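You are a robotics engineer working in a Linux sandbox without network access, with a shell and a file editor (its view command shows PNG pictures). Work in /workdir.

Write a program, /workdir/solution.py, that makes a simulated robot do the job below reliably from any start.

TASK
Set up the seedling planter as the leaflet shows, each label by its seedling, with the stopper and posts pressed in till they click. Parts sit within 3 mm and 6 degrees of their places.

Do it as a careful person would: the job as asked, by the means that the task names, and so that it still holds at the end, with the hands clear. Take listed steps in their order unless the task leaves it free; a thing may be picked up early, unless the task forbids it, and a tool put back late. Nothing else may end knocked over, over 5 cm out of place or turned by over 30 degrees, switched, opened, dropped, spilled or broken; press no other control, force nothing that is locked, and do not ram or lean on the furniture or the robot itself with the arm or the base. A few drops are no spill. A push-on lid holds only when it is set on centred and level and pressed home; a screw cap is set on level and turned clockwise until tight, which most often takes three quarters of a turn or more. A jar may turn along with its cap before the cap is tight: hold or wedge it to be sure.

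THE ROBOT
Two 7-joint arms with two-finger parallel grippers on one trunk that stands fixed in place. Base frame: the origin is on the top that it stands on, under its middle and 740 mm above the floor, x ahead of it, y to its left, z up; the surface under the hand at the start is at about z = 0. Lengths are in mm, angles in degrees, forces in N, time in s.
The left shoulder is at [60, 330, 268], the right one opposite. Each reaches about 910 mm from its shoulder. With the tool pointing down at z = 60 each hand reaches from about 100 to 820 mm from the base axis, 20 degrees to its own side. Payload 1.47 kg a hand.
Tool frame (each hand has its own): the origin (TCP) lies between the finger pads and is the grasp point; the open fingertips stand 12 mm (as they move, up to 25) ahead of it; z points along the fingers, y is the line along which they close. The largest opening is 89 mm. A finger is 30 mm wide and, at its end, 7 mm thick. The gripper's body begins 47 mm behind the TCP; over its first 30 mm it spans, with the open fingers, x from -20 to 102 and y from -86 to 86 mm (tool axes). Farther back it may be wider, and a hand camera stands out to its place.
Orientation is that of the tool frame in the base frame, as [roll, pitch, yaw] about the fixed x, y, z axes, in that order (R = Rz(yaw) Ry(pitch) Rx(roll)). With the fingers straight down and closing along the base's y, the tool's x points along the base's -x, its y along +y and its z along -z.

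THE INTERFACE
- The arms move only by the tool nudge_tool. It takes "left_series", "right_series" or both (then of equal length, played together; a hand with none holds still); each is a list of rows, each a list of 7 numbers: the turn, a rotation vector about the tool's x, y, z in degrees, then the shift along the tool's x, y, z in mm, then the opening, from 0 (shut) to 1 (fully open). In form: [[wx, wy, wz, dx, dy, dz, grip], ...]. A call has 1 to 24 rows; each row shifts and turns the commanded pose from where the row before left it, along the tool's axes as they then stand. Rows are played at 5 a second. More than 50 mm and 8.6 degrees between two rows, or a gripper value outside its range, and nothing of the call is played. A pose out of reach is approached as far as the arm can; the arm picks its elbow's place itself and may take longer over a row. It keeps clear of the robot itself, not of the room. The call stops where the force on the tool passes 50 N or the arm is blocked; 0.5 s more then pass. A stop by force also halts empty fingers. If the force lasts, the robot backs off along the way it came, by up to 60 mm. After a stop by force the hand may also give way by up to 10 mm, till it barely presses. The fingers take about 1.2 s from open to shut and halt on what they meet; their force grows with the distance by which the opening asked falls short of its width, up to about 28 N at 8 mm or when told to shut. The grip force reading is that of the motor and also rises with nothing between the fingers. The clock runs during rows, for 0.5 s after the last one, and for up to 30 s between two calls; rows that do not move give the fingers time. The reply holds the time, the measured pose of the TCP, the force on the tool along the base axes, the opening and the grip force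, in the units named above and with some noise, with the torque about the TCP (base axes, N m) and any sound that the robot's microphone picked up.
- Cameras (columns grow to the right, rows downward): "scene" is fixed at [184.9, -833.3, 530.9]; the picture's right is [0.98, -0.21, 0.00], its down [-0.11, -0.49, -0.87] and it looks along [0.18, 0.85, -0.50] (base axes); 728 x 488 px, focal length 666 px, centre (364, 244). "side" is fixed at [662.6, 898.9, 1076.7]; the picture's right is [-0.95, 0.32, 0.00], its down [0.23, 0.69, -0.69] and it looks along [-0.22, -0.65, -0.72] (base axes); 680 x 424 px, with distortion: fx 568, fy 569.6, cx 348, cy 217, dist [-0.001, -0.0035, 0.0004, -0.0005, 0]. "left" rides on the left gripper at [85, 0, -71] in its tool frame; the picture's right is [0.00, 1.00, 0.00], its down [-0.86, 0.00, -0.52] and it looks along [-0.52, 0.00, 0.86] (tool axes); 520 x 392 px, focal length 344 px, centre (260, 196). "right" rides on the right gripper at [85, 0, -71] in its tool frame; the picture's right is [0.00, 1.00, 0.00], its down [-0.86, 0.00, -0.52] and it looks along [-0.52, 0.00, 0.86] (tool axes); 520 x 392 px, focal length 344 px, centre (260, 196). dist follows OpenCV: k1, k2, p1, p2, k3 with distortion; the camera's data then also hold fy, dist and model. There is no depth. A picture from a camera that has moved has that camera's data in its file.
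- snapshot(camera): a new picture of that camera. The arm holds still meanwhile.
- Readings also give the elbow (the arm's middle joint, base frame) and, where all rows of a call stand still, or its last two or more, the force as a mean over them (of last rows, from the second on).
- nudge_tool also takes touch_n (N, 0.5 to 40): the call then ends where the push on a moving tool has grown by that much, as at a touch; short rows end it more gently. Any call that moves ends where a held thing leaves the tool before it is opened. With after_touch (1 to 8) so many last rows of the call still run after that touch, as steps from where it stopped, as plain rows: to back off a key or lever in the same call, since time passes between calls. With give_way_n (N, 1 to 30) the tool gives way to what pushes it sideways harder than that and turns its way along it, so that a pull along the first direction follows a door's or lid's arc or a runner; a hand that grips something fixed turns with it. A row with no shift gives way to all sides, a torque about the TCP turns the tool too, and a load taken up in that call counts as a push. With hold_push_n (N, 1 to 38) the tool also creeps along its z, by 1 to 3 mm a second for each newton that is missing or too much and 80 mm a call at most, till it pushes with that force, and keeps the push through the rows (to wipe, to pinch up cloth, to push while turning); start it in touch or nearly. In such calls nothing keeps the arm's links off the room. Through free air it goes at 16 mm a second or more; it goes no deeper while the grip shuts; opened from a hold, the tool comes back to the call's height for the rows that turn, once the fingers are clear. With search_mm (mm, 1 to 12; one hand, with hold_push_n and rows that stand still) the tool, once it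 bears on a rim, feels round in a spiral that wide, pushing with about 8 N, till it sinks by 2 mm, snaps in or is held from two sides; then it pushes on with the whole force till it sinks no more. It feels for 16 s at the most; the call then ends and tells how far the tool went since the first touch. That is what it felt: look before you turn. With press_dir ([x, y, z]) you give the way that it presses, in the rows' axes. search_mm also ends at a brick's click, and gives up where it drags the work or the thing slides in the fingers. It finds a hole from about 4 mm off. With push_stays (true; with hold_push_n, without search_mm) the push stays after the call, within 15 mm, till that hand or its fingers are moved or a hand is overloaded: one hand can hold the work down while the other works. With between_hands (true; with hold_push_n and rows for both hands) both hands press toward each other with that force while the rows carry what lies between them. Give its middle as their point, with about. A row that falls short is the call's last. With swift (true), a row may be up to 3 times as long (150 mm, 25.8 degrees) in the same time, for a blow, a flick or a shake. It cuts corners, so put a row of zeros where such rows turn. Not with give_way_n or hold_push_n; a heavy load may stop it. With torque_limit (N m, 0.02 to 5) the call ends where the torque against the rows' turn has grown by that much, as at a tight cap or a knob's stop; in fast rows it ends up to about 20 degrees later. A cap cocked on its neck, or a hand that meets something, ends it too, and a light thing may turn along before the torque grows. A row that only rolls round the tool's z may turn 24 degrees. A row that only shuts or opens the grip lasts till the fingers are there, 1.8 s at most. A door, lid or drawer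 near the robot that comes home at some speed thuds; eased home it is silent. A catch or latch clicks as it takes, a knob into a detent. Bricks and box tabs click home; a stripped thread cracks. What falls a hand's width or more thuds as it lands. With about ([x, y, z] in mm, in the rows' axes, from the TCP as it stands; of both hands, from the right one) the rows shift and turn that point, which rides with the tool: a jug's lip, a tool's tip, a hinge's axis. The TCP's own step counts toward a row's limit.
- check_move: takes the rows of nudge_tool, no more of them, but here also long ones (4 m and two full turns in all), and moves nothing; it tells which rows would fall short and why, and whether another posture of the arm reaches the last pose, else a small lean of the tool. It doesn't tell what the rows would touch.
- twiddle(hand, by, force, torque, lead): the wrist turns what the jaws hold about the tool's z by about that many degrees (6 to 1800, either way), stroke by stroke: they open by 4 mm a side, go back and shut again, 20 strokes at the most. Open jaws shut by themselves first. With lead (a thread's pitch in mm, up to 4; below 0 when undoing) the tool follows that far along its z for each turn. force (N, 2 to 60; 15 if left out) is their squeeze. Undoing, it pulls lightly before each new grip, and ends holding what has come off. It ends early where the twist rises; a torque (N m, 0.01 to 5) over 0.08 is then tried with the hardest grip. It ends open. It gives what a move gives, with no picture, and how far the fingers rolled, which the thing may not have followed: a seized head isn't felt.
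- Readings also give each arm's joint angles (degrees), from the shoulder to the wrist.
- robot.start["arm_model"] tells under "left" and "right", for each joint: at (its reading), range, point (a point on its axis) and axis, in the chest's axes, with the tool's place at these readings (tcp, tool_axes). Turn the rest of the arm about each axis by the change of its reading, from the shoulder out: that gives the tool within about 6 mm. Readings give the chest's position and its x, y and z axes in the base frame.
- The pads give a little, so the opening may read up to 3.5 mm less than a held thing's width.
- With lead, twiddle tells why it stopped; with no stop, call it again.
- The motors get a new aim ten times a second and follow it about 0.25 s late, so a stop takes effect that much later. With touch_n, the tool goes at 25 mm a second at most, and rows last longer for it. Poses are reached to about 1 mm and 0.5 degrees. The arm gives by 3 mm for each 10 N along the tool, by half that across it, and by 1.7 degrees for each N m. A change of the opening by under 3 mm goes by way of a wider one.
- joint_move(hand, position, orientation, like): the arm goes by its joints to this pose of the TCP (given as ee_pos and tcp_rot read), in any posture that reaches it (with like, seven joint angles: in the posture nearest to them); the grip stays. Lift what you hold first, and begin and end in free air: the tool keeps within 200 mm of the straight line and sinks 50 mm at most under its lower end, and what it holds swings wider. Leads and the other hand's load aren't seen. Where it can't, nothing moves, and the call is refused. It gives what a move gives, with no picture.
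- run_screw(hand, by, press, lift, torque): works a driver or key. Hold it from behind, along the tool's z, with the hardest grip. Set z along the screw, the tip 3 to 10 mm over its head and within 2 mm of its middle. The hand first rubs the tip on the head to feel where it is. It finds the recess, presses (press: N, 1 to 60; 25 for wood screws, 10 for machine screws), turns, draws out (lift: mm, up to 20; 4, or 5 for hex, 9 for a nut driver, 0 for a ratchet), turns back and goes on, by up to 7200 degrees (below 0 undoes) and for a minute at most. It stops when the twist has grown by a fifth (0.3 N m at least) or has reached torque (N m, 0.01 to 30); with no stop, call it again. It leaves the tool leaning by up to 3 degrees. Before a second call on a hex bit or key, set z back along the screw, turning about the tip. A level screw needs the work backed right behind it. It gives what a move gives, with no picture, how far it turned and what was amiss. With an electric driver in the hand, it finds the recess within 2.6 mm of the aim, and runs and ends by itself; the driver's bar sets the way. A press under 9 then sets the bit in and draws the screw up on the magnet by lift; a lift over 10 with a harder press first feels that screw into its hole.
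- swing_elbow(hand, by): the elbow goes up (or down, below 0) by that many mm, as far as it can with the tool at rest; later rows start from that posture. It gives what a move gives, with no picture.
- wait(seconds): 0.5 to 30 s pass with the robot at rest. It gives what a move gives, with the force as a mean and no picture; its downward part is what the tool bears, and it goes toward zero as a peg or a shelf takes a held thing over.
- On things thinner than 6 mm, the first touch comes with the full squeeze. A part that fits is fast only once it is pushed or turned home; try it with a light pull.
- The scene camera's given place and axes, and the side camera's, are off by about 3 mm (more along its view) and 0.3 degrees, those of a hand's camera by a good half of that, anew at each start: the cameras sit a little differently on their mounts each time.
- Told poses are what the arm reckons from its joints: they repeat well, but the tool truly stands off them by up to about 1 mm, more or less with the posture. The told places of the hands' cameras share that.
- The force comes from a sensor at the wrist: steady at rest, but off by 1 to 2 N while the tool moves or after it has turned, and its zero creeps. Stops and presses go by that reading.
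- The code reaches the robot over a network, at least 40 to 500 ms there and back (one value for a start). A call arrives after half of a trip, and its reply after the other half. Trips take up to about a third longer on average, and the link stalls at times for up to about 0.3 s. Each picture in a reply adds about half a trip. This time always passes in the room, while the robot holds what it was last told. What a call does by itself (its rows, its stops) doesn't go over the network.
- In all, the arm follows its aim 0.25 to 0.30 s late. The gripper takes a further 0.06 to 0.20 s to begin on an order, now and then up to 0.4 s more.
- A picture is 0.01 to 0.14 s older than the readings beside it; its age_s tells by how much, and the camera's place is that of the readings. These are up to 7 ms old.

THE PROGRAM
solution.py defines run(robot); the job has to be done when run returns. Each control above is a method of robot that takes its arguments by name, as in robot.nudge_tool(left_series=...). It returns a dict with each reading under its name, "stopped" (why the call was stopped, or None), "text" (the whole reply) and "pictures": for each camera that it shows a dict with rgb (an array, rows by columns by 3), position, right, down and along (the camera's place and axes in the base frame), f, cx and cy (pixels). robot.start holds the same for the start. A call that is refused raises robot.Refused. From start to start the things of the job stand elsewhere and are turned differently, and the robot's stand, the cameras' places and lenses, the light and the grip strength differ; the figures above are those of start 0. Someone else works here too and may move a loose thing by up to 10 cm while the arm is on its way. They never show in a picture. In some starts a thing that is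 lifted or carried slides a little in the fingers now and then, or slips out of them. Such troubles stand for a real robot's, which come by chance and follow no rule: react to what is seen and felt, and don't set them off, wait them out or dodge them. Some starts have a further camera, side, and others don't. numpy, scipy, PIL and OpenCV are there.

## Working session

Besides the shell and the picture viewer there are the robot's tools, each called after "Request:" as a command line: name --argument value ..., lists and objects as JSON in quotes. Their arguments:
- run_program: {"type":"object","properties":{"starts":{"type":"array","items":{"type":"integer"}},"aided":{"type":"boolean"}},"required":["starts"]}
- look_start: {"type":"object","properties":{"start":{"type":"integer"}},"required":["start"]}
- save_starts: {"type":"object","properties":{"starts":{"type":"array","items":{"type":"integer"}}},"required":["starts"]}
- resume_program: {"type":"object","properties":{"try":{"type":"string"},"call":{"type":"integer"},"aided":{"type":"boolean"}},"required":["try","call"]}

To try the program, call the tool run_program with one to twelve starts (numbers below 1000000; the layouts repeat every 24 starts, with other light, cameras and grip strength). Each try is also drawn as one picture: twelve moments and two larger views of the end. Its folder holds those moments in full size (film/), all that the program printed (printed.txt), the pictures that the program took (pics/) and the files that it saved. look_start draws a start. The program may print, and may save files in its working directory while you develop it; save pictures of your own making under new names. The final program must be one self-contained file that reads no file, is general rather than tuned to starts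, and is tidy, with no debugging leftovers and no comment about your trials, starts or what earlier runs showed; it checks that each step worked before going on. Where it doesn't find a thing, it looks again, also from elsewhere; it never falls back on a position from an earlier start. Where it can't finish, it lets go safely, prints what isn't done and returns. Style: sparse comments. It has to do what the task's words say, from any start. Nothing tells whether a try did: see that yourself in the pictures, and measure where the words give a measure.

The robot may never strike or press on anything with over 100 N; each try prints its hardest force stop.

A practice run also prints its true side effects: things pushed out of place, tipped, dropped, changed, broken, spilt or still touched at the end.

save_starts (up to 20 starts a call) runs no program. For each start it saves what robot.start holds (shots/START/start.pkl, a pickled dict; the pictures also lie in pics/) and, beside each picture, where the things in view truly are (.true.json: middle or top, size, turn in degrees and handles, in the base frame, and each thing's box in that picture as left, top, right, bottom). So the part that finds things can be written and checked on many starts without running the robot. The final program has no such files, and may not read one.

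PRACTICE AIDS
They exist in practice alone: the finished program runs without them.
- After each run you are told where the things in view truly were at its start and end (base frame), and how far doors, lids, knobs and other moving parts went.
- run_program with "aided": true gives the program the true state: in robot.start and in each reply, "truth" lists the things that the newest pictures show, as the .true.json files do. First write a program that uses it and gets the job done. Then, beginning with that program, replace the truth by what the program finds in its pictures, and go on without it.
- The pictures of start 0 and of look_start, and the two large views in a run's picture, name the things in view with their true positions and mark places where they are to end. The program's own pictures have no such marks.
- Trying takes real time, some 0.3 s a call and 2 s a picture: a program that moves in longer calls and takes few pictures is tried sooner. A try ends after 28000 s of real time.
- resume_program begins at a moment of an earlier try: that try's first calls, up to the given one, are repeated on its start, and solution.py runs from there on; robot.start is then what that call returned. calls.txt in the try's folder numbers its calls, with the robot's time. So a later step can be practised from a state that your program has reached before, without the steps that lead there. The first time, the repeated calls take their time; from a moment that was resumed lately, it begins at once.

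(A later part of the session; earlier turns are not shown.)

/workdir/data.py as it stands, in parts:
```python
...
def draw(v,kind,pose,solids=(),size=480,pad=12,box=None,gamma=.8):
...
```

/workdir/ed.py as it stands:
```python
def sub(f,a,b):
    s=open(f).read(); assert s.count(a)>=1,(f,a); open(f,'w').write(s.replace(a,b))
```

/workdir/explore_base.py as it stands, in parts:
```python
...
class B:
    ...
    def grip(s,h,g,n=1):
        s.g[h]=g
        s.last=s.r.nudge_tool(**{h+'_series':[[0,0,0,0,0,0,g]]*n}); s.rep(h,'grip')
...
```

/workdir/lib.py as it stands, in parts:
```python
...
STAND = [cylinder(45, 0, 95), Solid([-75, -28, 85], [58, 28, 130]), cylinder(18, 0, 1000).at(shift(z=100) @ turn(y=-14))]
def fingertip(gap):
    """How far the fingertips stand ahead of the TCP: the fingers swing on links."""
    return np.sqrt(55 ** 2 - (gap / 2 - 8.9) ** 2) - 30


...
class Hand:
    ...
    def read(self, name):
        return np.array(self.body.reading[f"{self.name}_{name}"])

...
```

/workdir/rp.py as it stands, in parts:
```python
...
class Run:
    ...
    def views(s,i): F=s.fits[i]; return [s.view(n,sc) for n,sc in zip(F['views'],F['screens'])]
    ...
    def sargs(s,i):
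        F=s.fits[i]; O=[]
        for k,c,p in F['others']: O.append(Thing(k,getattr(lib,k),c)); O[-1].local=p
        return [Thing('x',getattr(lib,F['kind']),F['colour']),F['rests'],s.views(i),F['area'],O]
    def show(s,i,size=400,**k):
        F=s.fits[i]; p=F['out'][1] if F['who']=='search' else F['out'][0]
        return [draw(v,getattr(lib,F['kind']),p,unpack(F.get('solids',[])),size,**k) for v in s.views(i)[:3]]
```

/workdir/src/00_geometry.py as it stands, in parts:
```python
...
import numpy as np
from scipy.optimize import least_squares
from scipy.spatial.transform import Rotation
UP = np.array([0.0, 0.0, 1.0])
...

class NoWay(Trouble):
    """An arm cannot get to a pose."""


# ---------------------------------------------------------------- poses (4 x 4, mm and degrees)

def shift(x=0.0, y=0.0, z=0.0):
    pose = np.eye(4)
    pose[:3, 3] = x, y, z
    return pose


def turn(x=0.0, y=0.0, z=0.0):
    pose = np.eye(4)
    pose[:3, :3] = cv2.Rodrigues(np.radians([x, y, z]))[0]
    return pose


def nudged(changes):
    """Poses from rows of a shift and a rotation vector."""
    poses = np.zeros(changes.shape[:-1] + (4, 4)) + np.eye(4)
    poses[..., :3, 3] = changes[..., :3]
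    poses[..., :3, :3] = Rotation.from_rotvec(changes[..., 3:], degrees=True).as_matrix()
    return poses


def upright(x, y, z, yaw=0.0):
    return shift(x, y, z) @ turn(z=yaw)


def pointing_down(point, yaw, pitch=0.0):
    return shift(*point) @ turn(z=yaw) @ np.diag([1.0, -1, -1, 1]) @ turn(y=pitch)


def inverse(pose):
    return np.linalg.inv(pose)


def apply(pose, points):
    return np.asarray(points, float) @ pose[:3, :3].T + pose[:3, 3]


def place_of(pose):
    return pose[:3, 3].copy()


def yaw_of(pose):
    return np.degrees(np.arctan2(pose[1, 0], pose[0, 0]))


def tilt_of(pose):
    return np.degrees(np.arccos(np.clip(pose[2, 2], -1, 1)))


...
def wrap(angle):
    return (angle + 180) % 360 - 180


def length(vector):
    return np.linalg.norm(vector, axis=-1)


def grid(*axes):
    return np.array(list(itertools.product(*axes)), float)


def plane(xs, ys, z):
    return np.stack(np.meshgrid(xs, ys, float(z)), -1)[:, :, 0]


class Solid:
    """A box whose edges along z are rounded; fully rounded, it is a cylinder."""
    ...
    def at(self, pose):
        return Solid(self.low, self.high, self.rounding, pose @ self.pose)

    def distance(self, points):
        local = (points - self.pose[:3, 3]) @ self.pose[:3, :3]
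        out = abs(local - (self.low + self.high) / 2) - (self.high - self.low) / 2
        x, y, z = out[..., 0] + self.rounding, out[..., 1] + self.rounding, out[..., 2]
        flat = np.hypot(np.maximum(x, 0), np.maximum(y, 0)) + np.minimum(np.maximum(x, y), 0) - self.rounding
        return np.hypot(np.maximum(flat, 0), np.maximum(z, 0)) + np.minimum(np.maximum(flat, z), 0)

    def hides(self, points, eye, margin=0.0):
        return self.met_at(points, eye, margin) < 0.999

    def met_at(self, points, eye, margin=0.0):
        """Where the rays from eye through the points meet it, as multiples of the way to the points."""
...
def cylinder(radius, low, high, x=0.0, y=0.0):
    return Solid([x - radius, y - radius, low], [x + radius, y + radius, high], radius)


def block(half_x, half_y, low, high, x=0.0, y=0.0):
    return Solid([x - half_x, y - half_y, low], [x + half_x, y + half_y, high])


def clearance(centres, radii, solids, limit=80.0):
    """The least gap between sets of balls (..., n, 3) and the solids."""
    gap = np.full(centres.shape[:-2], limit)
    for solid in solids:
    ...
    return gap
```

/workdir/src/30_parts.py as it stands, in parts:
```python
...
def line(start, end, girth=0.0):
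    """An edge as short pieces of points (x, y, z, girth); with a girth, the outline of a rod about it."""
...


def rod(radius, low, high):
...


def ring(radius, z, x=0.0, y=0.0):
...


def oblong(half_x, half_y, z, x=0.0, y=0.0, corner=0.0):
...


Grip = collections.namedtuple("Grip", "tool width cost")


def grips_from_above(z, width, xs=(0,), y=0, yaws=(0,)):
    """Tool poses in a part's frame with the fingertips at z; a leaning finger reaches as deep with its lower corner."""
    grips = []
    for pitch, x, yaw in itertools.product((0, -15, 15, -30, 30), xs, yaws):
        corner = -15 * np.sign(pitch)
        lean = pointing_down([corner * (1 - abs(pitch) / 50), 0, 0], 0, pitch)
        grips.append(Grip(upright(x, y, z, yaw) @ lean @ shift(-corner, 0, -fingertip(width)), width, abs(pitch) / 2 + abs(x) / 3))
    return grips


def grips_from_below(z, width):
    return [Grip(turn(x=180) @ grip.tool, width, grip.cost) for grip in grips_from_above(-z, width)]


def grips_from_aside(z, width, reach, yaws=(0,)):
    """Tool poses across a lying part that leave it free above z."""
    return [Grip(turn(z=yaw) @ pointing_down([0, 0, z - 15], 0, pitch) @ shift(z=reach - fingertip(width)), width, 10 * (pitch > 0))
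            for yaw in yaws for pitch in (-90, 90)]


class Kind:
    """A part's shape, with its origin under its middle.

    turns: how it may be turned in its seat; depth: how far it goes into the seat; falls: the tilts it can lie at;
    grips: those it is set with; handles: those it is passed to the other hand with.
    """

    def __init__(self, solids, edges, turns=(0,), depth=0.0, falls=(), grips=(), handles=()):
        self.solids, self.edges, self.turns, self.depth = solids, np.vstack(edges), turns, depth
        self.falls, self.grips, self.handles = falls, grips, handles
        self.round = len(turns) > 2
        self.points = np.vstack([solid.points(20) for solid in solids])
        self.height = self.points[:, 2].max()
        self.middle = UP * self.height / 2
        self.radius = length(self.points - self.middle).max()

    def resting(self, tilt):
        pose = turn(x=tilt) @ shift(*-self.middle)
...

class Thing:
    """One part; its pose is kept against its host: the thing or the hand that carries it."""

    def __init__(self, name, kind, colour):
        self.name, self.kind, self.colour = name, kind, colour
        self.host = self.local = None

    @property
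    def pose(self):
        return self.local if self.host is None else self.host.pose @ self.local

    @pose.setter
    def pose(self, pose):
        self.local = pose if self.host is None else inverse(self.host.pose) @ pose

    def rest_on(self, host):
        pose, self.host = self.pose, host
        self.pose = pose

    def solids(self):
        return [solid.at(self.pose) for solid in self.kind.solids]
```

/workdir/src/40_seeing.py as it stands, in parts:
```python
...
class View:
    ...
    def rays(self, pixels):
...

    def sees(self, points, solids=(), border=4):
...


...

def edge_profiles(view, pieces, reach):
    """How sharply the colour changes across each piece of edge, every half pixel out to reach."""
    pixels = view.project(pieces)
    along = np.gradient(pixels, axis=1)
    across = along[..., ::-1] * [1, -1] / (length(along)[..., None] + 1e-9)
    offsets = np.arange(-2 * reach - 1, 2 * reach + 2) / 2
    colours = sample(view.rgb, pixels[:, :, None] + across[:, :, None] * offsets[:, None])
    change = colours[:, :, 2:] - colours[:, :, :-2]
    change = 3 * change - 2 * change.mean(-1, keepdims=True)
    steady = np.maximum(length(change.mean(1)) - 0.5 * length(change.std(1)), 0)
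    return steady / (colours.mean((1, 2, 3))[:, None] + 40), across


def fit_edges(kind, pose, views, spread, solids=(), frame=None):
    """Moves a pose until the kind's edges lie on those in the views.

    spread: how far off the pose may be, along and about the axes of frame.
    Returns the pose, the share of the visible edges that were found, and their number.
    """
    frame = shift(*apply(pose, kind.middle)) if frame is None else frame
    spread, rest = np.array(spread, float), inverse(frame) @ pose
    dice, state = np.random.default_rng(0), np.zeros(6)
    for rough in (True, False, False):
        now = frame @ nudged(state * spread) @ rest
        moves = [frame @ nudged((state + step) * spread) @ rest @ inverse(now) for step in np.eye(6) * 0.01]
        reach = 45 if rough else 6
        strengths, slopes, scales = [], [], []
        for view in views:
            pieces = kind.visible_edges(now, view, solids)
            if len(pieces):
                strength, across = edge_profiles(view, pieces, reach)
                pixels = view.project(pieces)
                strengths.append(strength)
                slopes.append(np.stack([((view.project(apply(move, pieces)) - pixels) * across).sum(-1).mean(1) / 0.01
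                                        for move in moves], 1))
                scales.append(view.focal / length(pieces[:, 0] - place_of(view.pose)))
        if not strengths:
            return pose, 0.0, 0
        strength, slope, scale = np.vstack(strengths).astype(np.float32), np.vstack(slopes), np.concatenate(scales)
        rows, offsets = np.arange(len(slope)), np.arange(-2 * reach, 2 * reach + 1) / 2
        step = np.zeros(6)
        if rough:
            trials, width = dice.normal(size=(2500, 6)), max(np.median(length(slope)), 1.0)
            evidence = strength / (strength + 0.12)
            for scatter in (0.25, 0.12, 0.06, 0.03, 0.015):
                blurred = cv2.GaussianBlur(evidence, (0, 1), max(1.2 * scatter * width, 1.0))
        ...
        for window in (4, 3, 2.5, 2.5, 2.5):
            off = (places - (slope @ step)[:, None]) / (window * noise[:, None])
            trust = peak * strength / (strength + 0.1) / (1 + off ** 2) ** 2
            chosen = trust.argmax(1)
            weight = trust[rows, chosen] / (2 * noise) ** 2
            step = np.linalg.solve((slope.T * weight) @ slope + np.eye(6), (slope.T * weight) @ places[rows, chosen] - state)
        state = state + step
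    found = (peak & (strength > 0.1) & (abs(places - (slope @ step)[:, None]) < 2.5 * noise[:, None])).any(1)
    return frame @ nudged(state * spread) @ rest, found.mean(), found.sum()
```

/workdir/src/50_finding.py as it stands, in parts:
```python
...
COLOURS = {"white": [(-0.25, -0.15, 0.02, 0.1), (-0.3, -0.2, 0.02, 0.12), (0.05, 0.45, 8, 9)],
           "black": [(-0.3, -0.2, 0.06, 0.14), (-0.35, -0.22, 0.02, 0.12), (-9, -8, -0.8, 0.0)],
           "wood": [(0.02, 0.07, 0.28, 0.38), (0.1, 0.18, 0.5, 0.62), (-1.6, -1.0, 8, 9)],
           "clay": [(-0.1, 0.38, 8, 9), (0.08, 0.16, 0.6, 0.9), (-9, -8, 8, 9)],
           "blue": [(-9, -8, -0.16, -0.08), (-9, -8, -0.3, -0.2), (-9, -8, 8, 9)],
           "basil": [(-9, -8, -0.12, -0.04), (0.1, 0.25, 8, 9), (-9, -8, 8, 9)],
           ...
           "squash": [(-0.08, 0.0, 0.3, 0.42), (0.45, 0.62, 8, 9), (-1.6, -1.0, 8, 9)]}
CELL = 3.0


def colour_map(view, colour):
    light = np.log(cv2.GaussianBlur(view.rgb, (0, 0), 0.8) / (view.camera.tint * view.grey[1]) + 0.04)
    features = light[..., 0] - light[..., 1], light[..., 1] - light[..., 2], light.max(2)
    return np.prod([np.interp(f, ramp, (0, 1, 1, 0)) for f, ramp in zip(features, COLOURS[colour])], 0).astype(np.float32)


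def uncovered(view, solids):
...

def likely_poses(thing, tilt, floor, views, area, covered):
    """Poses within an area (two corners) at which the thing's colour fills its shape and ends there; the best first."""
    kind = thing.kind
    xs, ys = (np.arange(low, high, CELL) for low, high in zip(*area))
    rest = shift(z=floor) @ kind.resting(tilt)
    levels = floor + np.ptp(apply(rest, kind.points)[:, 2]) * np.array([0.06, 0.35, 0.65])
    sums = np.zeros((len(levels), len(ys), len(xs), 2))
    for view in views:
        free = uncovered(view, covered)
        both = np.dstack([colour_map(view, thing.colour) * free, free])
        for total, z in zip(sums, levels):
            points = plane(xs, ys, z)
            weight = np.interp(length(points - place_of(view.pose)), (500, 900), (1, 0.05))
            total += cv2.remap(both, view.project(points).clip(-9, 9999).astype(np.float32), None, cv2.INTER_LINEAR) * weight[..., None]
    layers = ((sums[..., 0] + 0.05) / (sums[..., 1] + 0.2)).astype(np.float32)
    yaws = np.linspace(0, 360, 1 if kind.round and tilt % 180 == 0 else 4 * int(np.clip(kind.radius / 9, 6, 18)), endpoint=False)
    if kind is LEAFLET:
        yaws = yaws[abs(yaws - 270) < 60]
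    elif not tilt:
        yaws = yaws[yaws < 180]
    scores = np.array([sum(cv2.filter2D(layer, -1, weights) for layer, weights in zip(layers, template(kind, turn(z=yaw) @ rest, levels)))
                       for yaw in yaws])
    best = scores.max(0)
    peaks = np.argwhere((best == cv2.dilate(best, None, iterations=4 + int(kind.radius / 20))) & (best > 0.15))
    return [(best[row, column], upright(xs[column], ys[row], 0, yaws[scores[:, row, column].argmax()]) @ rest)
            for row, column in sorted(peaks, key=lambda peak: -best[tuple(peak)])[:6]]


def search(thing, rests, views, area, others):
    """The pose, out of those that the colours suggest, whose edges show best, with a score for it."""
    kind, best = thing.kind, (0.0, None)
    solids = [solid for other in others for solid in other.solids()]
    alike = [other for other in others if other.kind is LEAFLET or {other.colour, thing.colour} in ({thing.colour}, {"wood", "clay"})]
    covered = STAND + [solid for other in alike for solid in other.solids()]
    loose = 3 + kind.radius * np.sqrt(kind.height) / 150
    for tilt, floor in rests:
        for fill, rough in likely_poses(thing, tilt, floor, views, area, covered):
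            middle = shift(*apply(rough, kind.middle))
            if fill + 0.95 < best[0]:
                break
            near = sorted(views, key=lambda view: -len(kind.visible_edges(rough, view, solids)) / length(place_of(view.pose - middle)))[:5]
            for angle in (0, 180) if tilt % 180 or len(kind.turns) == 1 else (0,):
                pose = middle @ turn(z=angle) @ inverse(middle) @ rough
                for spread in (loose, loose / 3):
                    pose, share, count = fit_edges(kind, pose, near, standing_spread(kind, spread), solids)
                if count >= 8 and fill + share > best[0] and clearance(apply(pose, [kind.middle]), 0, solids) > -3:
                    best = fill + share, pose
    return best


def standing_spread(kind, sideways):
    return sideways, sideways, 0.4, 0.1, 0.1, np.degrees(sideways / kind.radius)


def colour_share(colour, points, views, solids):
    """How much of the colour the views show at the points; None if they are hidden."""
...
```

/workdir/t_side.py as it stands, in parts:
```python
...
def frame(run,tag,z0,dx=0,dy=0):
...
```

View /workdir/v/a.png

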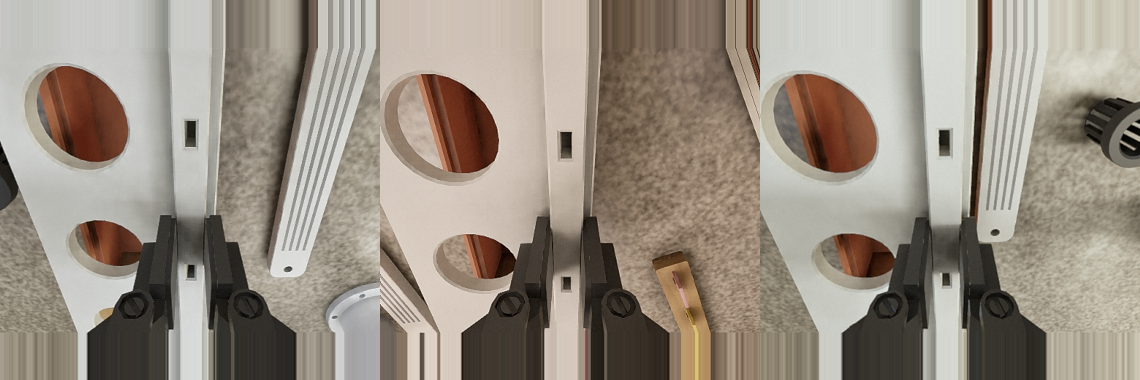

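```bash
cd /workdir && export OMP_NUM_THREADS=1 && cat > t.py <<'E'
import re
s=open('src/30_parts.py').read()
head=s[:s.index('Grip = collections')]; tail=s[s.index('class Thing:'):]
mid='''Grip = collections.namedtuple("Grip", "tool width cost")


def grips_from_above(z, width, xs=(0,), y=0, yaws=(0,)):
    """Tool poses in a part's frame with the fingertips at z; a leaning finger gets as deep with its lower corner."""
    grips = []
    for pitch, x, yaw in itertools.product((0, -15, 15, -30, 30), xs, yaws):
        corner = -15 * np.sign(pitch)
        lean = pointing_down([corner * (1 - abs(pitch) / 50), 0, 0], 0, pitch)
        tool = upright(x, y, z, yaw) @ lean @ shift(-corner, 0, -fingertip(width))
        grips.append(Grip(tool, width, abs(pitch) / 2 + abs(x) / 3))
    return grips


def grips_from_below(z, width, yaws=(0,)):
    return [Grip(turn(x=180) @ grip.tool, width, grip.cost) for grip in grips_from_above(-z, width, yaws=yaws)]


def grips_across(zs, width, reach, pitches=(-90, 90), yaws=(0,)):
    """Tool poses whose fingertips cross the part's axis at the heights zs and reach that far beyond it."""
    return [Grip(pointing_down([0, 0, z], yaw, pitch) @ shift(z=reach - fingertip(width)), width, 6 * (pitch > 0))
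            for z, pitch, yaw in itertools.product(zs, pitches, yaws)]


def grips_by_the_ends(height, reach):
    return [Grip(shift(z=height / 2) @ turn(x=side) @ shift(z=reach - fingertip(height)), height, 5) for side in (90, -90)]


class Kind:
    """A part's shape, with its origin under its middle.

    body: the solids that show its colour; turns: how it may be turned in its seat; depth: how far it goes into it;
    rests: the tilts at which it lies still. It is set with grips, passed to the other hand with handles, and got
    out of a tight spot with holds.
    """

    def __init__(self, solids, edges, body=None, turns=(0,), depth=0.0, rests=(0,), grips=(), handles=(), holds=()):
        self.solids, self.edges, self.body = solids, np.vstack(edges), body or solids
        self.turns, self.depth, self.rests = turns, depth, rests
        self.grips, self.handles, self.holds = grips, handles, [*grips, *handles, *holds]
        self.round = len(turns) > 2
        self.points = np.vstack([solid.points(20) for solid in solids])
        self.height = self.points[:, 2].max()
        self.middle = UP * self.height / 2
        self.radius = length(self.points - self.middle).max()

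    def resting(self, attitude):
        """The pose, turned like attitude, that stands on the origin."""
        pose = shift(*-apply(attitude, self.middle)) @ attitude
        return shift(z=-apply(pose, self.points)[:, 2].min()) @ pose

    def visible_edges(self, pose, view, solids):
        eye = apply(inverse(pose), place_of(view.pose))
        toward, girth = eye * [1, 1, 0] / length(eye[:2]), self.edges[..., 3:]
        near = np.minimum(abs(girth) / length(eye[:2]), 1)
        outward = abs(girth) * near * toward + girth * np.sqrt(1 - near ** 2) * np.cross(UP, toward)
        pieces = self.edges[..., :3] + outward
        probes = pieces[:, ::3]
        seen = view.sees(apply(pose, probes), solids) & (near[:, ::3, 0] < 0.7)
        for solid in self.solids:
            seen &= ~solid.hides(probes + 2 * unit(eye - probes), eye, -0.2)
        return apply(pose, pieces[seen.all(1)])


ANY_WAY, EITHER_WAY, ALL_ROUND = range(0, 360, 15), (0, 180), range(-180, 180, 30)
BEDS = {"basil": -97, "radish": -22, "squash": 53}
ENDS = (157, -157)

TROUGH = Kind(
    [*(block(142, 2, 0, 65, y=y) for y in (-53, 53)), *(block(15, 58, 0, 76, x) for x in ENDS)],
    [*(oblong(15, 58, 76, x, corner=5) for x in ENDS), *(ring(5.05, 75.4, x) for x in ENDS),
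     *(line((-140, y, z), (140, y, z)) for y, z in ((-55, 0.8), (55, 0.8), (-56, 65), (56, 65)))],
    body=[block(142, 55, 0, 65), *(block(15, 58, 0, 76, x) for x in ENDS)])
DECK = Kind(
    [block(141, 50, 0, 10), block(125, 7, 10, 22, y=-38)],
    [oblong(141, 50, 9.9, corner=5), oblong(140.5, 49.5, 0.5, corner=5), oblong(125, 7, 22, y=-38, corner=3),
     ring(8.7, 9.5, 114, 12), *(ring(22.25, 9.5, x, 12) for x in BEDS.values()),
     *(oblong(5.15, 2.1, 21.7, x, -38) for x in BEDS.values())],
    body=[block(141, 50, 0, 10)], depth=18, grips=grips_from_above(11.5, 14, (0, -25, 25), -38, EITHER_WAY),
    holds=grips_from_above(13, 14, (-80, -50, 50, 80), -38, EITHER_WAY))
STOPPER = Kind(
    [cylinder(8, 0, 9), cylinder(12.8, 9, 21), cylinder(11, 21, 23)],
    [ring(8, 1), ring(12.8, 9), ring(12.8, 21), ring(11, 23), rod(12.8, 9, 21), rod(8, 1, 9)],
    turns=ANY_WAY, depth=9, rests=(0, 180, 90), grips=grips_from_above(11, 26),
    handles=grips_from_below(6.5, 16) + grips_across([-8], 16, 9), holds=grips_by_the_ends(23, 8))
CUP = Kind(
    [cylinder(18.5, 0, 3), cylinder(21.7, 3, 40), cylinder(26.35, 40, 52)],
    [ring(26.3, 52), ring(26.35, 40.2), ring(18.4, 52), ring(21.7, 3), rod(26.35, 40, 52), rod(21.7, 3, 40)],
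    turns=ANY_WAY, depth=40, rests=(0, 180, 83), grips=grips_from_above(42, 52),
    handles=grips_from_below(25, 43) + grips_across([18], 43, 14),
    holds=grips_across([46], 52, 7, ALL_ROUND) + grips_by_the_ends(52, 5))
SEEDLING = Kind(
    [cylinder(15.8, 0, 65), cylinder(15.8, 76, 87)],
    [ring(15.7, 65), ring(14.3, 65.5), ring(15.3, 1), rod(15.75, 1, 65)],
    body=[cylinder(15.8, 0, 65)], turns=ANY_WAY, depth=48, rests=(0, 90), grips=grips_from_above(50.5, 32),
    handles=grips_across([24], 32, 12) + grips_from_below(20, 32), holds=grips_across((10, 32, 55), 32, 7, ALL_ROUND))
LABEL = Kind(
    [block(5, 2, 0, 11), block(20, 2, 11, 37)],
    [oblong(19.9, 2, 36.7), oblong(19.8, 2, 11), oblong(4.9, 1.9, 0),
     *(line((x, y, 11), (x, y, 37)) for x in (-19.8, 19.8) for y in (-2, 2)),
     *(line((x, y, 0), (x, y, 11)) for x in (-4.9, 4.9) for y in (-1.9, 1.9))],
    depth=11, rests=(90, -90), grips=grips_from_above(17, 4, yaws=EITHER_WAY),
    handles=grips_across([21], 40, 0, yaws=(90, -90)) + grips_from_below(11, 4, EITHER_WAY),
    holds=grips_across([24], 4, -6, ALL_ROUND, EITHER_WAY) + grips_across((12, 24, 36), 40, 0, ALL_ROUND, (90, -90))
    + [Grip(turn(z=yaw) @ grip.tool, 37, 5) for grip in grips_by_the_ends(37, 0) for yaw in EITHER_WAY])
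POST = Kind(
    [cylinder(4.9, 0, 12), cylinder(7.9, 12, 162), cylinder(4.9, 162, 174)],
    [rod(7.9, 12, 162), ring(7.9, 12), ring(7.9, 162), ring(3.7, 174), rod(4.9, 162, 173), ring(4.9, 1),
     rod(4.9, 1, 12)],
    turns=ANY_WAY, depth=12, rests=(90,), grips=grips_from_above(130, 16),
    handles=grips_across((95, 70), 16, 6.5), holds=grips_across((25, 55, 87, 119, 149), 16, 4, ALL_ROUND))
BAR = Kind(
    [block(135, 10, 0, 2.5), block(172, 22, 2.5, 18.5)],
    [oblong(172, 22, 18.1, corner=10), *(ring(5.05, 18.5, x) for x in ENDS),
     *(oblong(125, 1.5, 18.9, y=y) for y in (-12, -4, 4, 12))],
    turns=EITHER_WAY, depth=12, grips=grips_from_above(4, 44, (0, -25, 25), yaws=EITHER_WAY),
    holds=grips_from_above(6, 44, (-75, -50, 50, 75), yaws=EITHER_WAY))
LABEL_HOLDER = Kind([block(110, 20, 0, 18)], [oblong(110, 20, z, corner=5) for z in (0, 18)], turns=EITHER_WAY)
POST_HOLDER = Kind([block(90, 30, 0, 20)], [*(oblong(90, 30, z, corner=5) for z in (0, 20)), ring(9.3, 19.6, -65)])
LEAFLET = Kind(
    [Solid([-210, 0, -4], [210, 325, 0], pose=shift(0, -96, 3) @ turn(x=54)), block(205, 88, 0, 20, y=8),
     block(205, 60, 0, 96, y=36)],
    [*(line((-210, y, z), (210, y, z)) for y, z in ((-96, 3), (95, 266))),
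     *(line((x, -96, 3), (x, 95, 266)) for x in (-210, 210))])


class Thing:
    """One part; its pose is kept against its host: the thing or the hand that carries it."""

    def __init__(self, name, kind, colour, base=None, seat=None):
        self.name, self.kind, self.colour = name, kind, colour
        self.base, self.seat = base, seat
        self.host = self.local = self.taken_from = None
        self.fallen = False

    @property
    def pose(self):
        return self.local if self.host is None else self.host.pose @ self.local

    @pose.setter
    def pose(self, pose):
        self.local = pose if self.host is None else inverse(self.host.pose) @ pose

    @property
    def goal(self):
        return self.base.pose @ self.seat

    def rest_on(self, host):
        pose, self.host = self.pose, host
        self.pose = pose

    def carries(self, other):
        return other.host is self or (isinstance(other.host, Thing) and self.carries(other.host))

    def solids(self):
        return [solid.at(self.pose) for solid in self.kind.solids]

    def is_seated(self):
        kind, off = self.kind, inverse(self.goal) @ self.pose
        aside, high = apply(off, kind.middle)[:2], (apply(off, kind.points) - kind.points)[:, 2]
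        turned = abs(wrap(yaw_of(off) - np.array(kind.turns))).min()
        return length(aside) < 3 and abs(high).max() < 3 and tilt_of(off) < 5 and turned < 8


def solids_of(things):
    return [solid for thing in things for solid in thing.solids()]
'''
open('src/30_parts.py','w').write(head+mid)
from ed import sub
sub('src/00_geometry.py','''def grid(*axes):''','''def unit(vector):
    return vector / (length(vector)[..., None] + 1e-9)


def grid(*axes):''')
sub('src/00_geometry.py','''class NoWay(Trouble):
    """An arm cannot get to a pose."""
''','''class NoWay(Trouble):
    """An arm cannot get to a pose."""


class Lost(Trouble):
    """A thing has to be looked for."""

    def __init__(self, thing, why="is not where it was"):
        super().__init__(f"the {thing.name} {why}")
        self.thing = thing


class Hopeless(Exception):
    """The job cannot be finished."""
''')
f='src/40_seeing.py'
sub(f,'''def edge_profiles(''','''class Fit(collections.namedtuple("Fit", "pose found shown")):
    """A fitted pose, with the number of edge pieces that were found and of those that should show."""

    @property
    def share(self):
        return self.found / max(self.shown, 1)


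def edge_profiles(''')
sub(f,'''    spread: how far off the pose may be, along and about the axes of frame.
    Returns the pose, the share of the visible edges that were found, and their number.
''','''    spread: how far off the pose may be, along and about the axes of frame.
''')
sub(f,'return pose, 0.0, 0','return Fit(pose, 0, 0)')
sub(f,'return frame @ nudged(state * spread) @ rest, found.mean(), found.sum()','return Fit(frame @ nudged(state * spread) @ rest, found.sum(), len(found))')
sub(f,'''    along = np.gradient(pixels, axis=1)
    across = along[..., ::-1] * [1, -1] / (length(along)[..., None] + 1e-9)
''','''    across = unit(np.gradient(pixels, axis=1))[..., ::-1] * [1, -1]
''')
sub(f,'''        moves = [frame @ nudged((state + step) * spread) @ rest @ inverse(now) for step in np.eye(6) * 0.01]
''','''        moves = frame @ nudged((state + 0.01 * np.eye(6)) * spread) @ rest @ inverse(now)
''')
f='src/50_finding.py'
sub(f,'''           "wood": [''','''           "metal": [(-0.25, -0.15, 0.08, 0.16), (-0.3, -0.2, 0.08, 0.18), (-1.3, -0.8, 8, 9)],
           "wood": [''')
sub(f,'''    return np.prod([np.interp(f, ramp, (0, 1, 1, 0)) for f, ramp in zip(features, COLOURS[colour])], 0).astype(np.float32)
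''','''    likeness = np.prod([np.interp(f, ramp, (0, 1, 1, 0)) for f, ramp in zip(features, COLOURS[colour])], 0)
    return (likeness * streaks(light.mean(2)) if colour == "metal" else likeness).astype(np.float32)
''')
sub(f,'''def colour_map(''','''def streaks(light):
    """Where the picture runs smooth in one direction, as a rod does and the table's grain does not."""
    dy, dx = np.gradient(light)
    xx, xy, yy = (cv2.GaussianBlur(product, (0, 0), 2.2) for product in (dx * dx, dx * dy, dy * dy))
    directed = np.hypot(xx - yy, 2 * xy)
    rough = np.sqrt(abs(xx + yy - directed))
    return (np.interp(directed / (xx + yy + 1e-9), (0.4, 0.75), (0, 1))
            * np.interp(rough / (np.percentile(rough, 60) + 1e-9), (0.6, 1.1), (1, 0)))


def colour_map(''')
s=open(f).read()
a=s.index('def search('); b=s.index('def standing_spread')
s=s[:a]+'''def look_alikes(thing, others):
    """The solids that could be taken for the thing by their colour."""
    alike = [other for other in others
             if other.kind is LEAFLET or {other.colour, thing.colour} in ({thing.colour}, *KINDRED_COLOURS)]
    return STAND + solids_of(alike) + [solid.at(other.pose) for other in alike for solid in other.kind.body]


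def search_standing(thing, views, area, others):
    """The pose on the table, out of those that the colours suggest, whose edges show best, with a score for it."""
    kind, best = thing.kind, (0.0, None)
    solids = solids_of(others) + [solid.at(other.pose) for other in others for solid in other.kind.body[:1]]
    loose = 3 + kind.radius * np.sqrt(kind.height) / 150
    for tilt in kind.rests if kind in (STOPPER, CUP) else (0,):
        for fill, rough in likely_poses(thing, tilt, views, area, look_alikes(thing, others)):
            if fill + 0.95 < best[0]:
                break
            middle, near = shift(*apply(rough, kind.middle)), clearest(views, kind, rough, solids)
            for angle in (0, 180) if tilt % 180 or len(kind.turns) == 1 else (0,):
                fit = Fit(middle @ turn(z=angle) @ inverse(middle) @ rough, 0, 0)
                for spread in (loose, loose / 3):
                    fit = fit_edges(kind, fit.pose, near, standing_spread(kind, spread), solids)
                is_free = clearance(apply(fit.pose, [kind.middle]), 0, solids) > -3
                if fit.found >= 8 and fill + fit.share > best[0] and is_free:
                    best = fill + fit.share, fit.pose
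    return best


def clearest(views, kind, pose, solids):
    worth = [len(kind.visible_edges(pose, view, solids)) / length(place_of(view.pose - pose)) for view in views]
    return [views[i] for i in np.argsort(worth)[:-6:-1]]


'''+s[b:]
s=s.replace('CELL = 3.0','KINDRED_COLOURS = {"wood", "clay"}, {"white", "metal"}\nCELL = 3.0')
s=s.replace('def likely_poses(thing, tilt, floor, views','def likely_poses(thing, tilt, views').replace('rest = shift(z=floor) @ kind.resting(tilt)','rest = kind.resting(turn(x=tilt))').replace('levels = floor + np.ptp','levels = np.ptp')
open(f,'w').write(s)
open('src/55_fallen.py','w').write('''# ---------------------------------------------------------------- finding a part that lies anyhow

def skin(solids, margin):
    """Patches of the surface that lies margin outside the solids: their middles, and their normals times area."""
    def gap(points):
        return np.min([solid.distance(points) for solid in solids], 0) - margin

    corners = np.vstack([solid.corners() for solid in solids])
    low, high, count = corners.min(0) - margin - 1, corners.max(0) + margin + 1, 200000
    points = np.random.default_rng(0).uniform(low, high, (count, 3))
    points, area = points[abs(gap(points)) < 0.5], np.prod(high - low) / count
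    normals = unit(np.stack([gap(points + step) - gap(points) for step in 0.01 * np.eye(3)], 1))
    spacing = np.sqrt(area * len(points) / 80)
    _, patch = np.unique(np.rint(np.c_[points / spacing, 0.8 * normals]), axis=0, return_inverse=True)
    sums = np.zeros((patch.max() + 1, 7))
    np.add.at(sums, patch.ravel(), np.c_[points, normals, np.ones(len(points))])
    return (sums[:, :3] / sums[:, 6:]).astype(np.float32), (sums[:, 3:6] * area).astype(np.float32)


class Silhouettes:
    """Rates poses of a thing by how well its colour fills their outline in the views, and ends there."""

    def __init__(self, thing, views, others):
        self.kind, self.views, self.maps = thing.kind, views, []
        self.skins = [skin(self.kind.body, margin) for margin in (0, 4 + self.kind.radius / 20)]
        corners = np.vstack([solid.corners() for solid in self.kind.body])
        self.size, self.middle = np.ptp(corners, axis=0), (corners.min(0) + corners.max(0)) / 2
        for view in views:
            free = uncovered(view, look_alikes(thing, others))
            ahead = apply(view.pose, view.rays(plane(*(np.arange(0.5, n, 2) for n in view.size), 0)[..., :2]))
            depth = np.min([solid.met_at(ahead, place_of(view.pose)) for solid in STAND + solids_of(others)], 0)
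            depth = cv2.resize(depth.clip(0, 2000), free.shape[::-1], interpolation=cv2.INTER_NEAREST)
            self.maps.append(np.dstack([colour_map(view, thing.colour) * free, free, depth]).astype(np.float32))

    def evidence(self, poses, points):
        """For each view, the colour and the visibility at the posed points."""
        for view, image in zip(self.views, self.maps):
            moves = (inverse(view.pose) @ poses).astype(np.float32)
            x, y, z = (moves[:, :3, :3] @ points.T + moves[:, :3, 3:]).transpose(1, 0, 2)
            u, v = (float(view.focal) * a / np.maximum(z, 1) + float(c) for a, c in zip((x, y), view.centre))
            values = cv2.remap(image, u, v, cv2.INTER_LINEAR)
            yield view, values[..., :2] * (z < values[..., 2] + 3)[..., None]

    def fill(self, poses):
        sums = np.zeros((2, len(poses), 2))
        for total, (points, areas) in zip(sums, self.skins):
            for view, values in self.evidence(poses, points):
                sight = unit((inverse(poses) @ view.pose)[:, :3, 3] - self.middle).astype(np.float32)
                total += (abs(sight @ areas.T)[:, None] @ values)[:, 0]
        doubt = 0.05 * len(self.views) * length(self.skins[0][1]).sum()
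        (inside, seen), (outside, rim) = sums[0].T, (sums[1] - sums[0]).clip(0).T
        sunk = -(poses[:, 2, :3] @ self.kind.points.T).min(1) - poses[:, 2, 3]
        return inside / (seen + doubt) - 0.7 * outside / (rim + doubt) - 0.05 * np.maximum(sunk - 1, 0)

    def spots(self, area):
        """The points over an area (two corners) at which the views agree most on a patch of the colour."""
        axes = [np.arange(low, high, 7.0) for low, high in (*zip(*area), (3, 130 + self.kind.radius * 0.7))]
        floor = plane(axes[0], axes[1], 0)
        levels = np.array([shift(z=z) for z in axes[2]])
        votes = sum(2 * values[..., 0] - values[..., 1]
                    for _, values in self.evidence(levels, floor.reshape(-1, 3).astype(np.float32)))
        votes = votes.reshape(len(levels), *floor.shape[:2]).clip(0)
        votes = gaussian_filter(votes, 0.7) - gaussian_filter(votes, np.median(self.size) / 7 + 1)
        level, row, column = np.unravel_index(np.argsort(-votes.ravel())[:int(8 * self.kind.radius)], votes.shape)
        return floor[row, column] + axes[2][level, None] * UP

    def likely_poses(self, area):
        """Breeds poses from random ones; returns the best that differ from each other."""
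        dice, count, centred = np.random.default_rng(0), 3000, shift(*-self.middle)
        tilts = np.where(dice.random(count) < 0.5, dice.choice([0, *self.kind.rests], count), dice.uniform(0, 180, count))
        angles = np.c_[dice.uniform(0, 360, count), tilts, dice.uniform(0, 360, count) * (dice.random(count) < 0.6)]
        turns = Rotation.from_euler("ZXZ", angles, degrees=True).as_rotvec(degrees=True)
        poses = nudged(np.c_[dice.choice(self.spots(area), count), turns])
        spread = np.r_[self.size / 6 + 2, [600 / np.delete(self.size, axis).max() + 3 for axis in range(3)]]
        for kept, scatter in zip((80, 60, 50, 40, 30, 30, 20, 20, 20, 20), np.geomspace(1, 0.15, 10)):
            poses = poses[np.argsort(-self.fill(poses @ centred))[:kept]]
            changes = scatter * spread * dice.normal(size=(kept, 20, 6)) * (dice.random((kept, 20, 6)) < 0.5)
            changes[:, 0] = 0
            brood = poses[:, None] @ nudged(changes.reshape(-1, 6)).reshape(kept, 20, 4, 4)
            poses = brood[np.arange(kept), self.fill(brood.reshape(-1, 4, 4) @ centred).reshape(kept, 20).argmax(1)]
        chosen = []
        for pose in poses[np.argsort(-self.fill(poses @ centred))]:
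            if all(length(place_of(pose - other)) > 8 or abs(pose[:3, 2] @ other[:3, 2]) < 0.95 for other in chosen):
                chosen.append(pose)
        flips = [np.eye(4), turn(x=180)] + [turn(y=180), turn(z=180)] * (self.kind is DECK)
        return [pose @ flip @ centred for pose in chosen[:5] for flip in flips]


def search_fallen(thing, views, area, others, hunches):
    """The best of the poses that the colours suggest and of those given as hunches, with a score for it."""
    kind, solids, best = thing.kind, solids_of(others), (0.0, None)
    silhouettes = Silhouettes(thing, views, others)
    spread = np.r_[silhouettes.size / 50 + 1.5, [250 / np.delete(silhouettes.size, axis).max() for axis in range(3)]]
    guesses = [(pose, (0.3,), 0.1) for pose in hunches] + [(pose, (1, 0.4), 0) for pose in silhouettes.likely_poses(area)]
    for pose, scales, favour in guesses:
        fit = Fit(pose, 0, 0)
        for scale in scales:
            fit = fit_edges(kind, fit.pose, views, scale * spread, solids, fit.pose @ shift(*kind.middle))
        score = silhouettes.fill(fit.pose[None])[0] + fit.found / (fit.shown + 3 * len(views)) + favour
        if kind is SEEDLING:
            crown = apply(fit.pose, grid((-6, 0, 6), (-6, 0, 6), (80, 83)))
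            score += 0.4 * ((colour_share("basil", crown, views, solids) or 0) - 0.3)
        if score > best[0]:
            best = score, fit.pose
    return best
''')
sub('src/00_geometry.py','from scipy.optimize','from scipy.ndimage import gaussian_filter\nfrom scipy.optimize')
E
python3 t.py && ./build.sh && cat > t_fall.py <<'E'
from rp import *
import sys
ims=[]
for s,i in (('31',100),('24',26),('38',144)):
    R=Run(s); th,_,V,area,O=R.sargs(i)
    if s=='38':
        tr=Thing('t',TROUGH,'clay'); tr.local=R.fits[i]['out'][1]; O.append(tr); th=Thing('d',DECK,'white')
    t0=time.time(); sc,p=search_fallen(th,V,area,O,[]); print(s,sc,apply(p,th.kind.middle),tilt_of(p),yaw_of(p),time.time()-t0)
    ims.append(np.hstack([draw(v,th.kind,p,solids_of(O),300) for v in V[:3]]))
cv2.imwrite('v/a.png',np.vstack(ims))
E
rm -f v/a.png; python3 t_fall.py
```

```text
31 1.1938579158099705 [ 462.53 -284.91    9.77] 80.8386109648503 -5.658125490848878 2.3515710830688477
24 0.980514685466142 [344.82  38.6   62.91] 172.50243347671758 -94.39653865778092 5.106882095336914
38 0.6134851835873628 [  55.12 -166.51   61.93] 15.64677132586877 92.83729283585866 3.270221471786499
```

View /workdir/v/a.png

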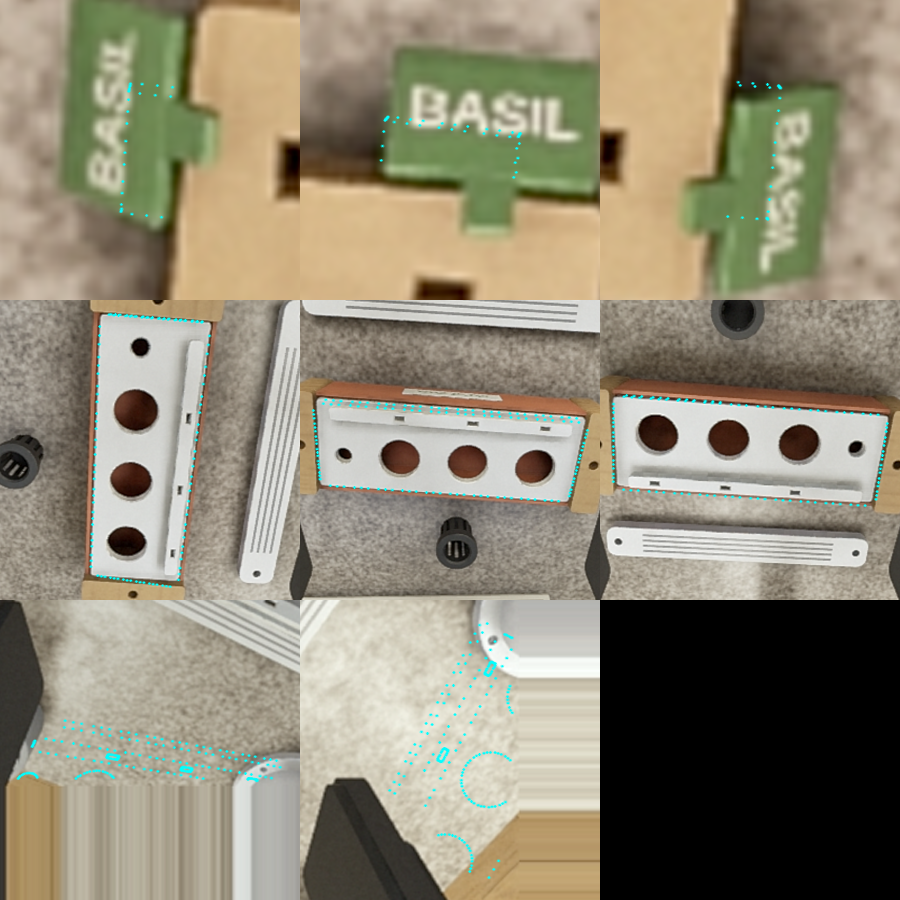

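```bash
cd /workdir && export OMP_NUM_THREADS=1 && cat > t.py <<'E'
from rp import *
import sys
ims=[]
for s,i in (('31',100),('24',26),('38',144)):
    R=Run(s); th,_,V,area,O=R.sargs(i)
    if s=='38':
        tr=Thing('t',TROUGH,'clay'); tr.local=R.fits[i]['out'][1]; O.append(tr); th=Thing('d',DECK,'white'); print(place_of(tr.local),area)
    S=Silhouettes(th,V,O); print([len(p) for p,a in S.skins], S.spots(area).mean(0), S.spots(area).std(0))
    spread = np.r_[S.size / 50 + 1.5, [250 / np.delete(S.size, axis).max() for axis in range(3)]]
    for p in S.likely_poses(area)[:6]:
        f=Fit(p,0,0)
        for sc in (1,.4): f=fit_edges(th.kind,f.pose,V,sc*spread,solids_of(O),f.pose@shift(*th.kind.middle))
        print(apply(p,th.kind.middle).round(),p[:3,2],S.fill(p[None]),'->',apply(f.pose,th.kind.middle).round(),f.pose[:3,2],S.fill(f.pose[None]),f.found,f.shown)
    if s!='24': ims.append(np.hstack([cv2.resize(np.hstack([v.rgb[:,:,::-1],m*[255,100,.1]]),None,fx=.5,fy=.5,interpolation=cv2.INTER_AREA) for v,m in zip(V[:2],S.maps)]))
cv2.imwrite('v/a.png',np.vstack(ims))
E
rm -f v/a.png; python3 t.py
```

```text
[181, 255] [ 479.65 -298.96   25.73] [ 8.76 12.56 17.27]
[ 462. -285.   10.] [-0.14 -0.98  0.15] [0.7] -> [ 463. -285.   10.] [-0.09 -0.98  0.16] [0.64] 22 31
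[ 462. -285.   10.] [ 0.14  0.98 -0.15] [0.42] -> [ 463. -283.   10.] [ 0.12  0.99 -0.12] [0.39] 12 32
[ 476. -300.    6.] [ 0.98 -0.11 -0.15] [0.69] -> [ 476. -300.    5.] [ 0.96 -0.08 -0.25] [0.54] 32 40
[ 476. -300.    6.] [-0.98  0.11  0.15] [0.54] -> [ 474. -301.    6.] [-0.99  0.13  0.09] [0.54] 28 68
[ 485. -300.   11.] [-0.99  0.12 -0.  ] [0.66] -> [ 485. -300.   10.] [-0.99  0.09  0.06] [0.63] 26 75
[ 485. -300.   11.] [ 0.99 -0.12  0.  ] [0.29] -> [ 477. -299.   11.] [ 0.99 -0.11 -0.09] [0.63] 35 61
[163, 193] [351.3   17.54  55.3 ] [20.98 81.99 24.57]
[353.  26.  71.] [ 0.27 -0.02  0.96] [0.76] -> [351.  43.  72.] [ 0.19 -0.02  0.98] [0.61] 80 385
[350.  26.  59.] [-0.27  0.02 -0.96] [0.77] -> [345.  39.  63.] [-0.13  0.01 -0.99] [0.24] 99 126
[350.  26.  59.] [-0.27  0.02 -0.96] [0.76] -> [345.  39.  63.] [-0.13  0.01 -0.99] [0.26] 90 116
[353.  26.  71.] [ 0.27 -0.02  0.96] [0.76] -> [345.  39.  71.] [ 0.11 -0.    0.99] [0.08] 251 439
[354.  18.  70.] [ 0.31 -0.08  0.95] [0.76] -> [360.   7.  66.] [ 0.28 -0.03  0.96] [0.54] 96 369
[351.  19.  59.] [-0.31  0.08 -0.95] [0.76] -> [343.  37.  62.] [-0.23  0.07 -0.97] [0.13] 59 120
[ 341.06 -101.46   -0.33] (array([  41.42, -397.52]), array([641.42, 202.48]))
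[163, 193] [ 205.53 -155.53   87.73] [82.11 83.61 62.  ]
[ 165. -188.  116.] [ 0.07 -0.24  0.97] [0.6] -> [ 161. -187.  116.] [ 0.09 -0.27  0.96] [0.4] 28 251
[ 164. -185.  104.] [-0.07  0.24 -0.97] [0.6] -> [ 160. -185.  105.] [-0.07  0.23 -0.97] [0.34] 13 78
[ 164. -185.  104.] [-0.07  0.24 -0.97] [0.6] -> [ 160. -185.  105.] [-0.07  0.23 -0.97] [0.32] 13 72
[ 165. -188.  116.] [ 0.07 -0.24  0.97] [0.6] -> [ 153. -186.  118.] [ 0.06 -0.27  0.96] [0.16] 25 260
[ 165. -208.   99.] [-0.11  0.02  0.99] [0.59] -> [ 157. -206.   95.] [-0.1  -0.06  0.99] [0.3] 29 296
[ 166. -208.   87.] [ 0.11 -0.02 -0.99] [0.59] -> [ 160. -206.   86.] [ 0.1   0.01 -0.99] [0.31] 20 80[ WARN:0@6.986] global loadsave.cpp:1063 imwrite_ Unsupported depth image for selected encoder is fallbacked to CV_8U.
```

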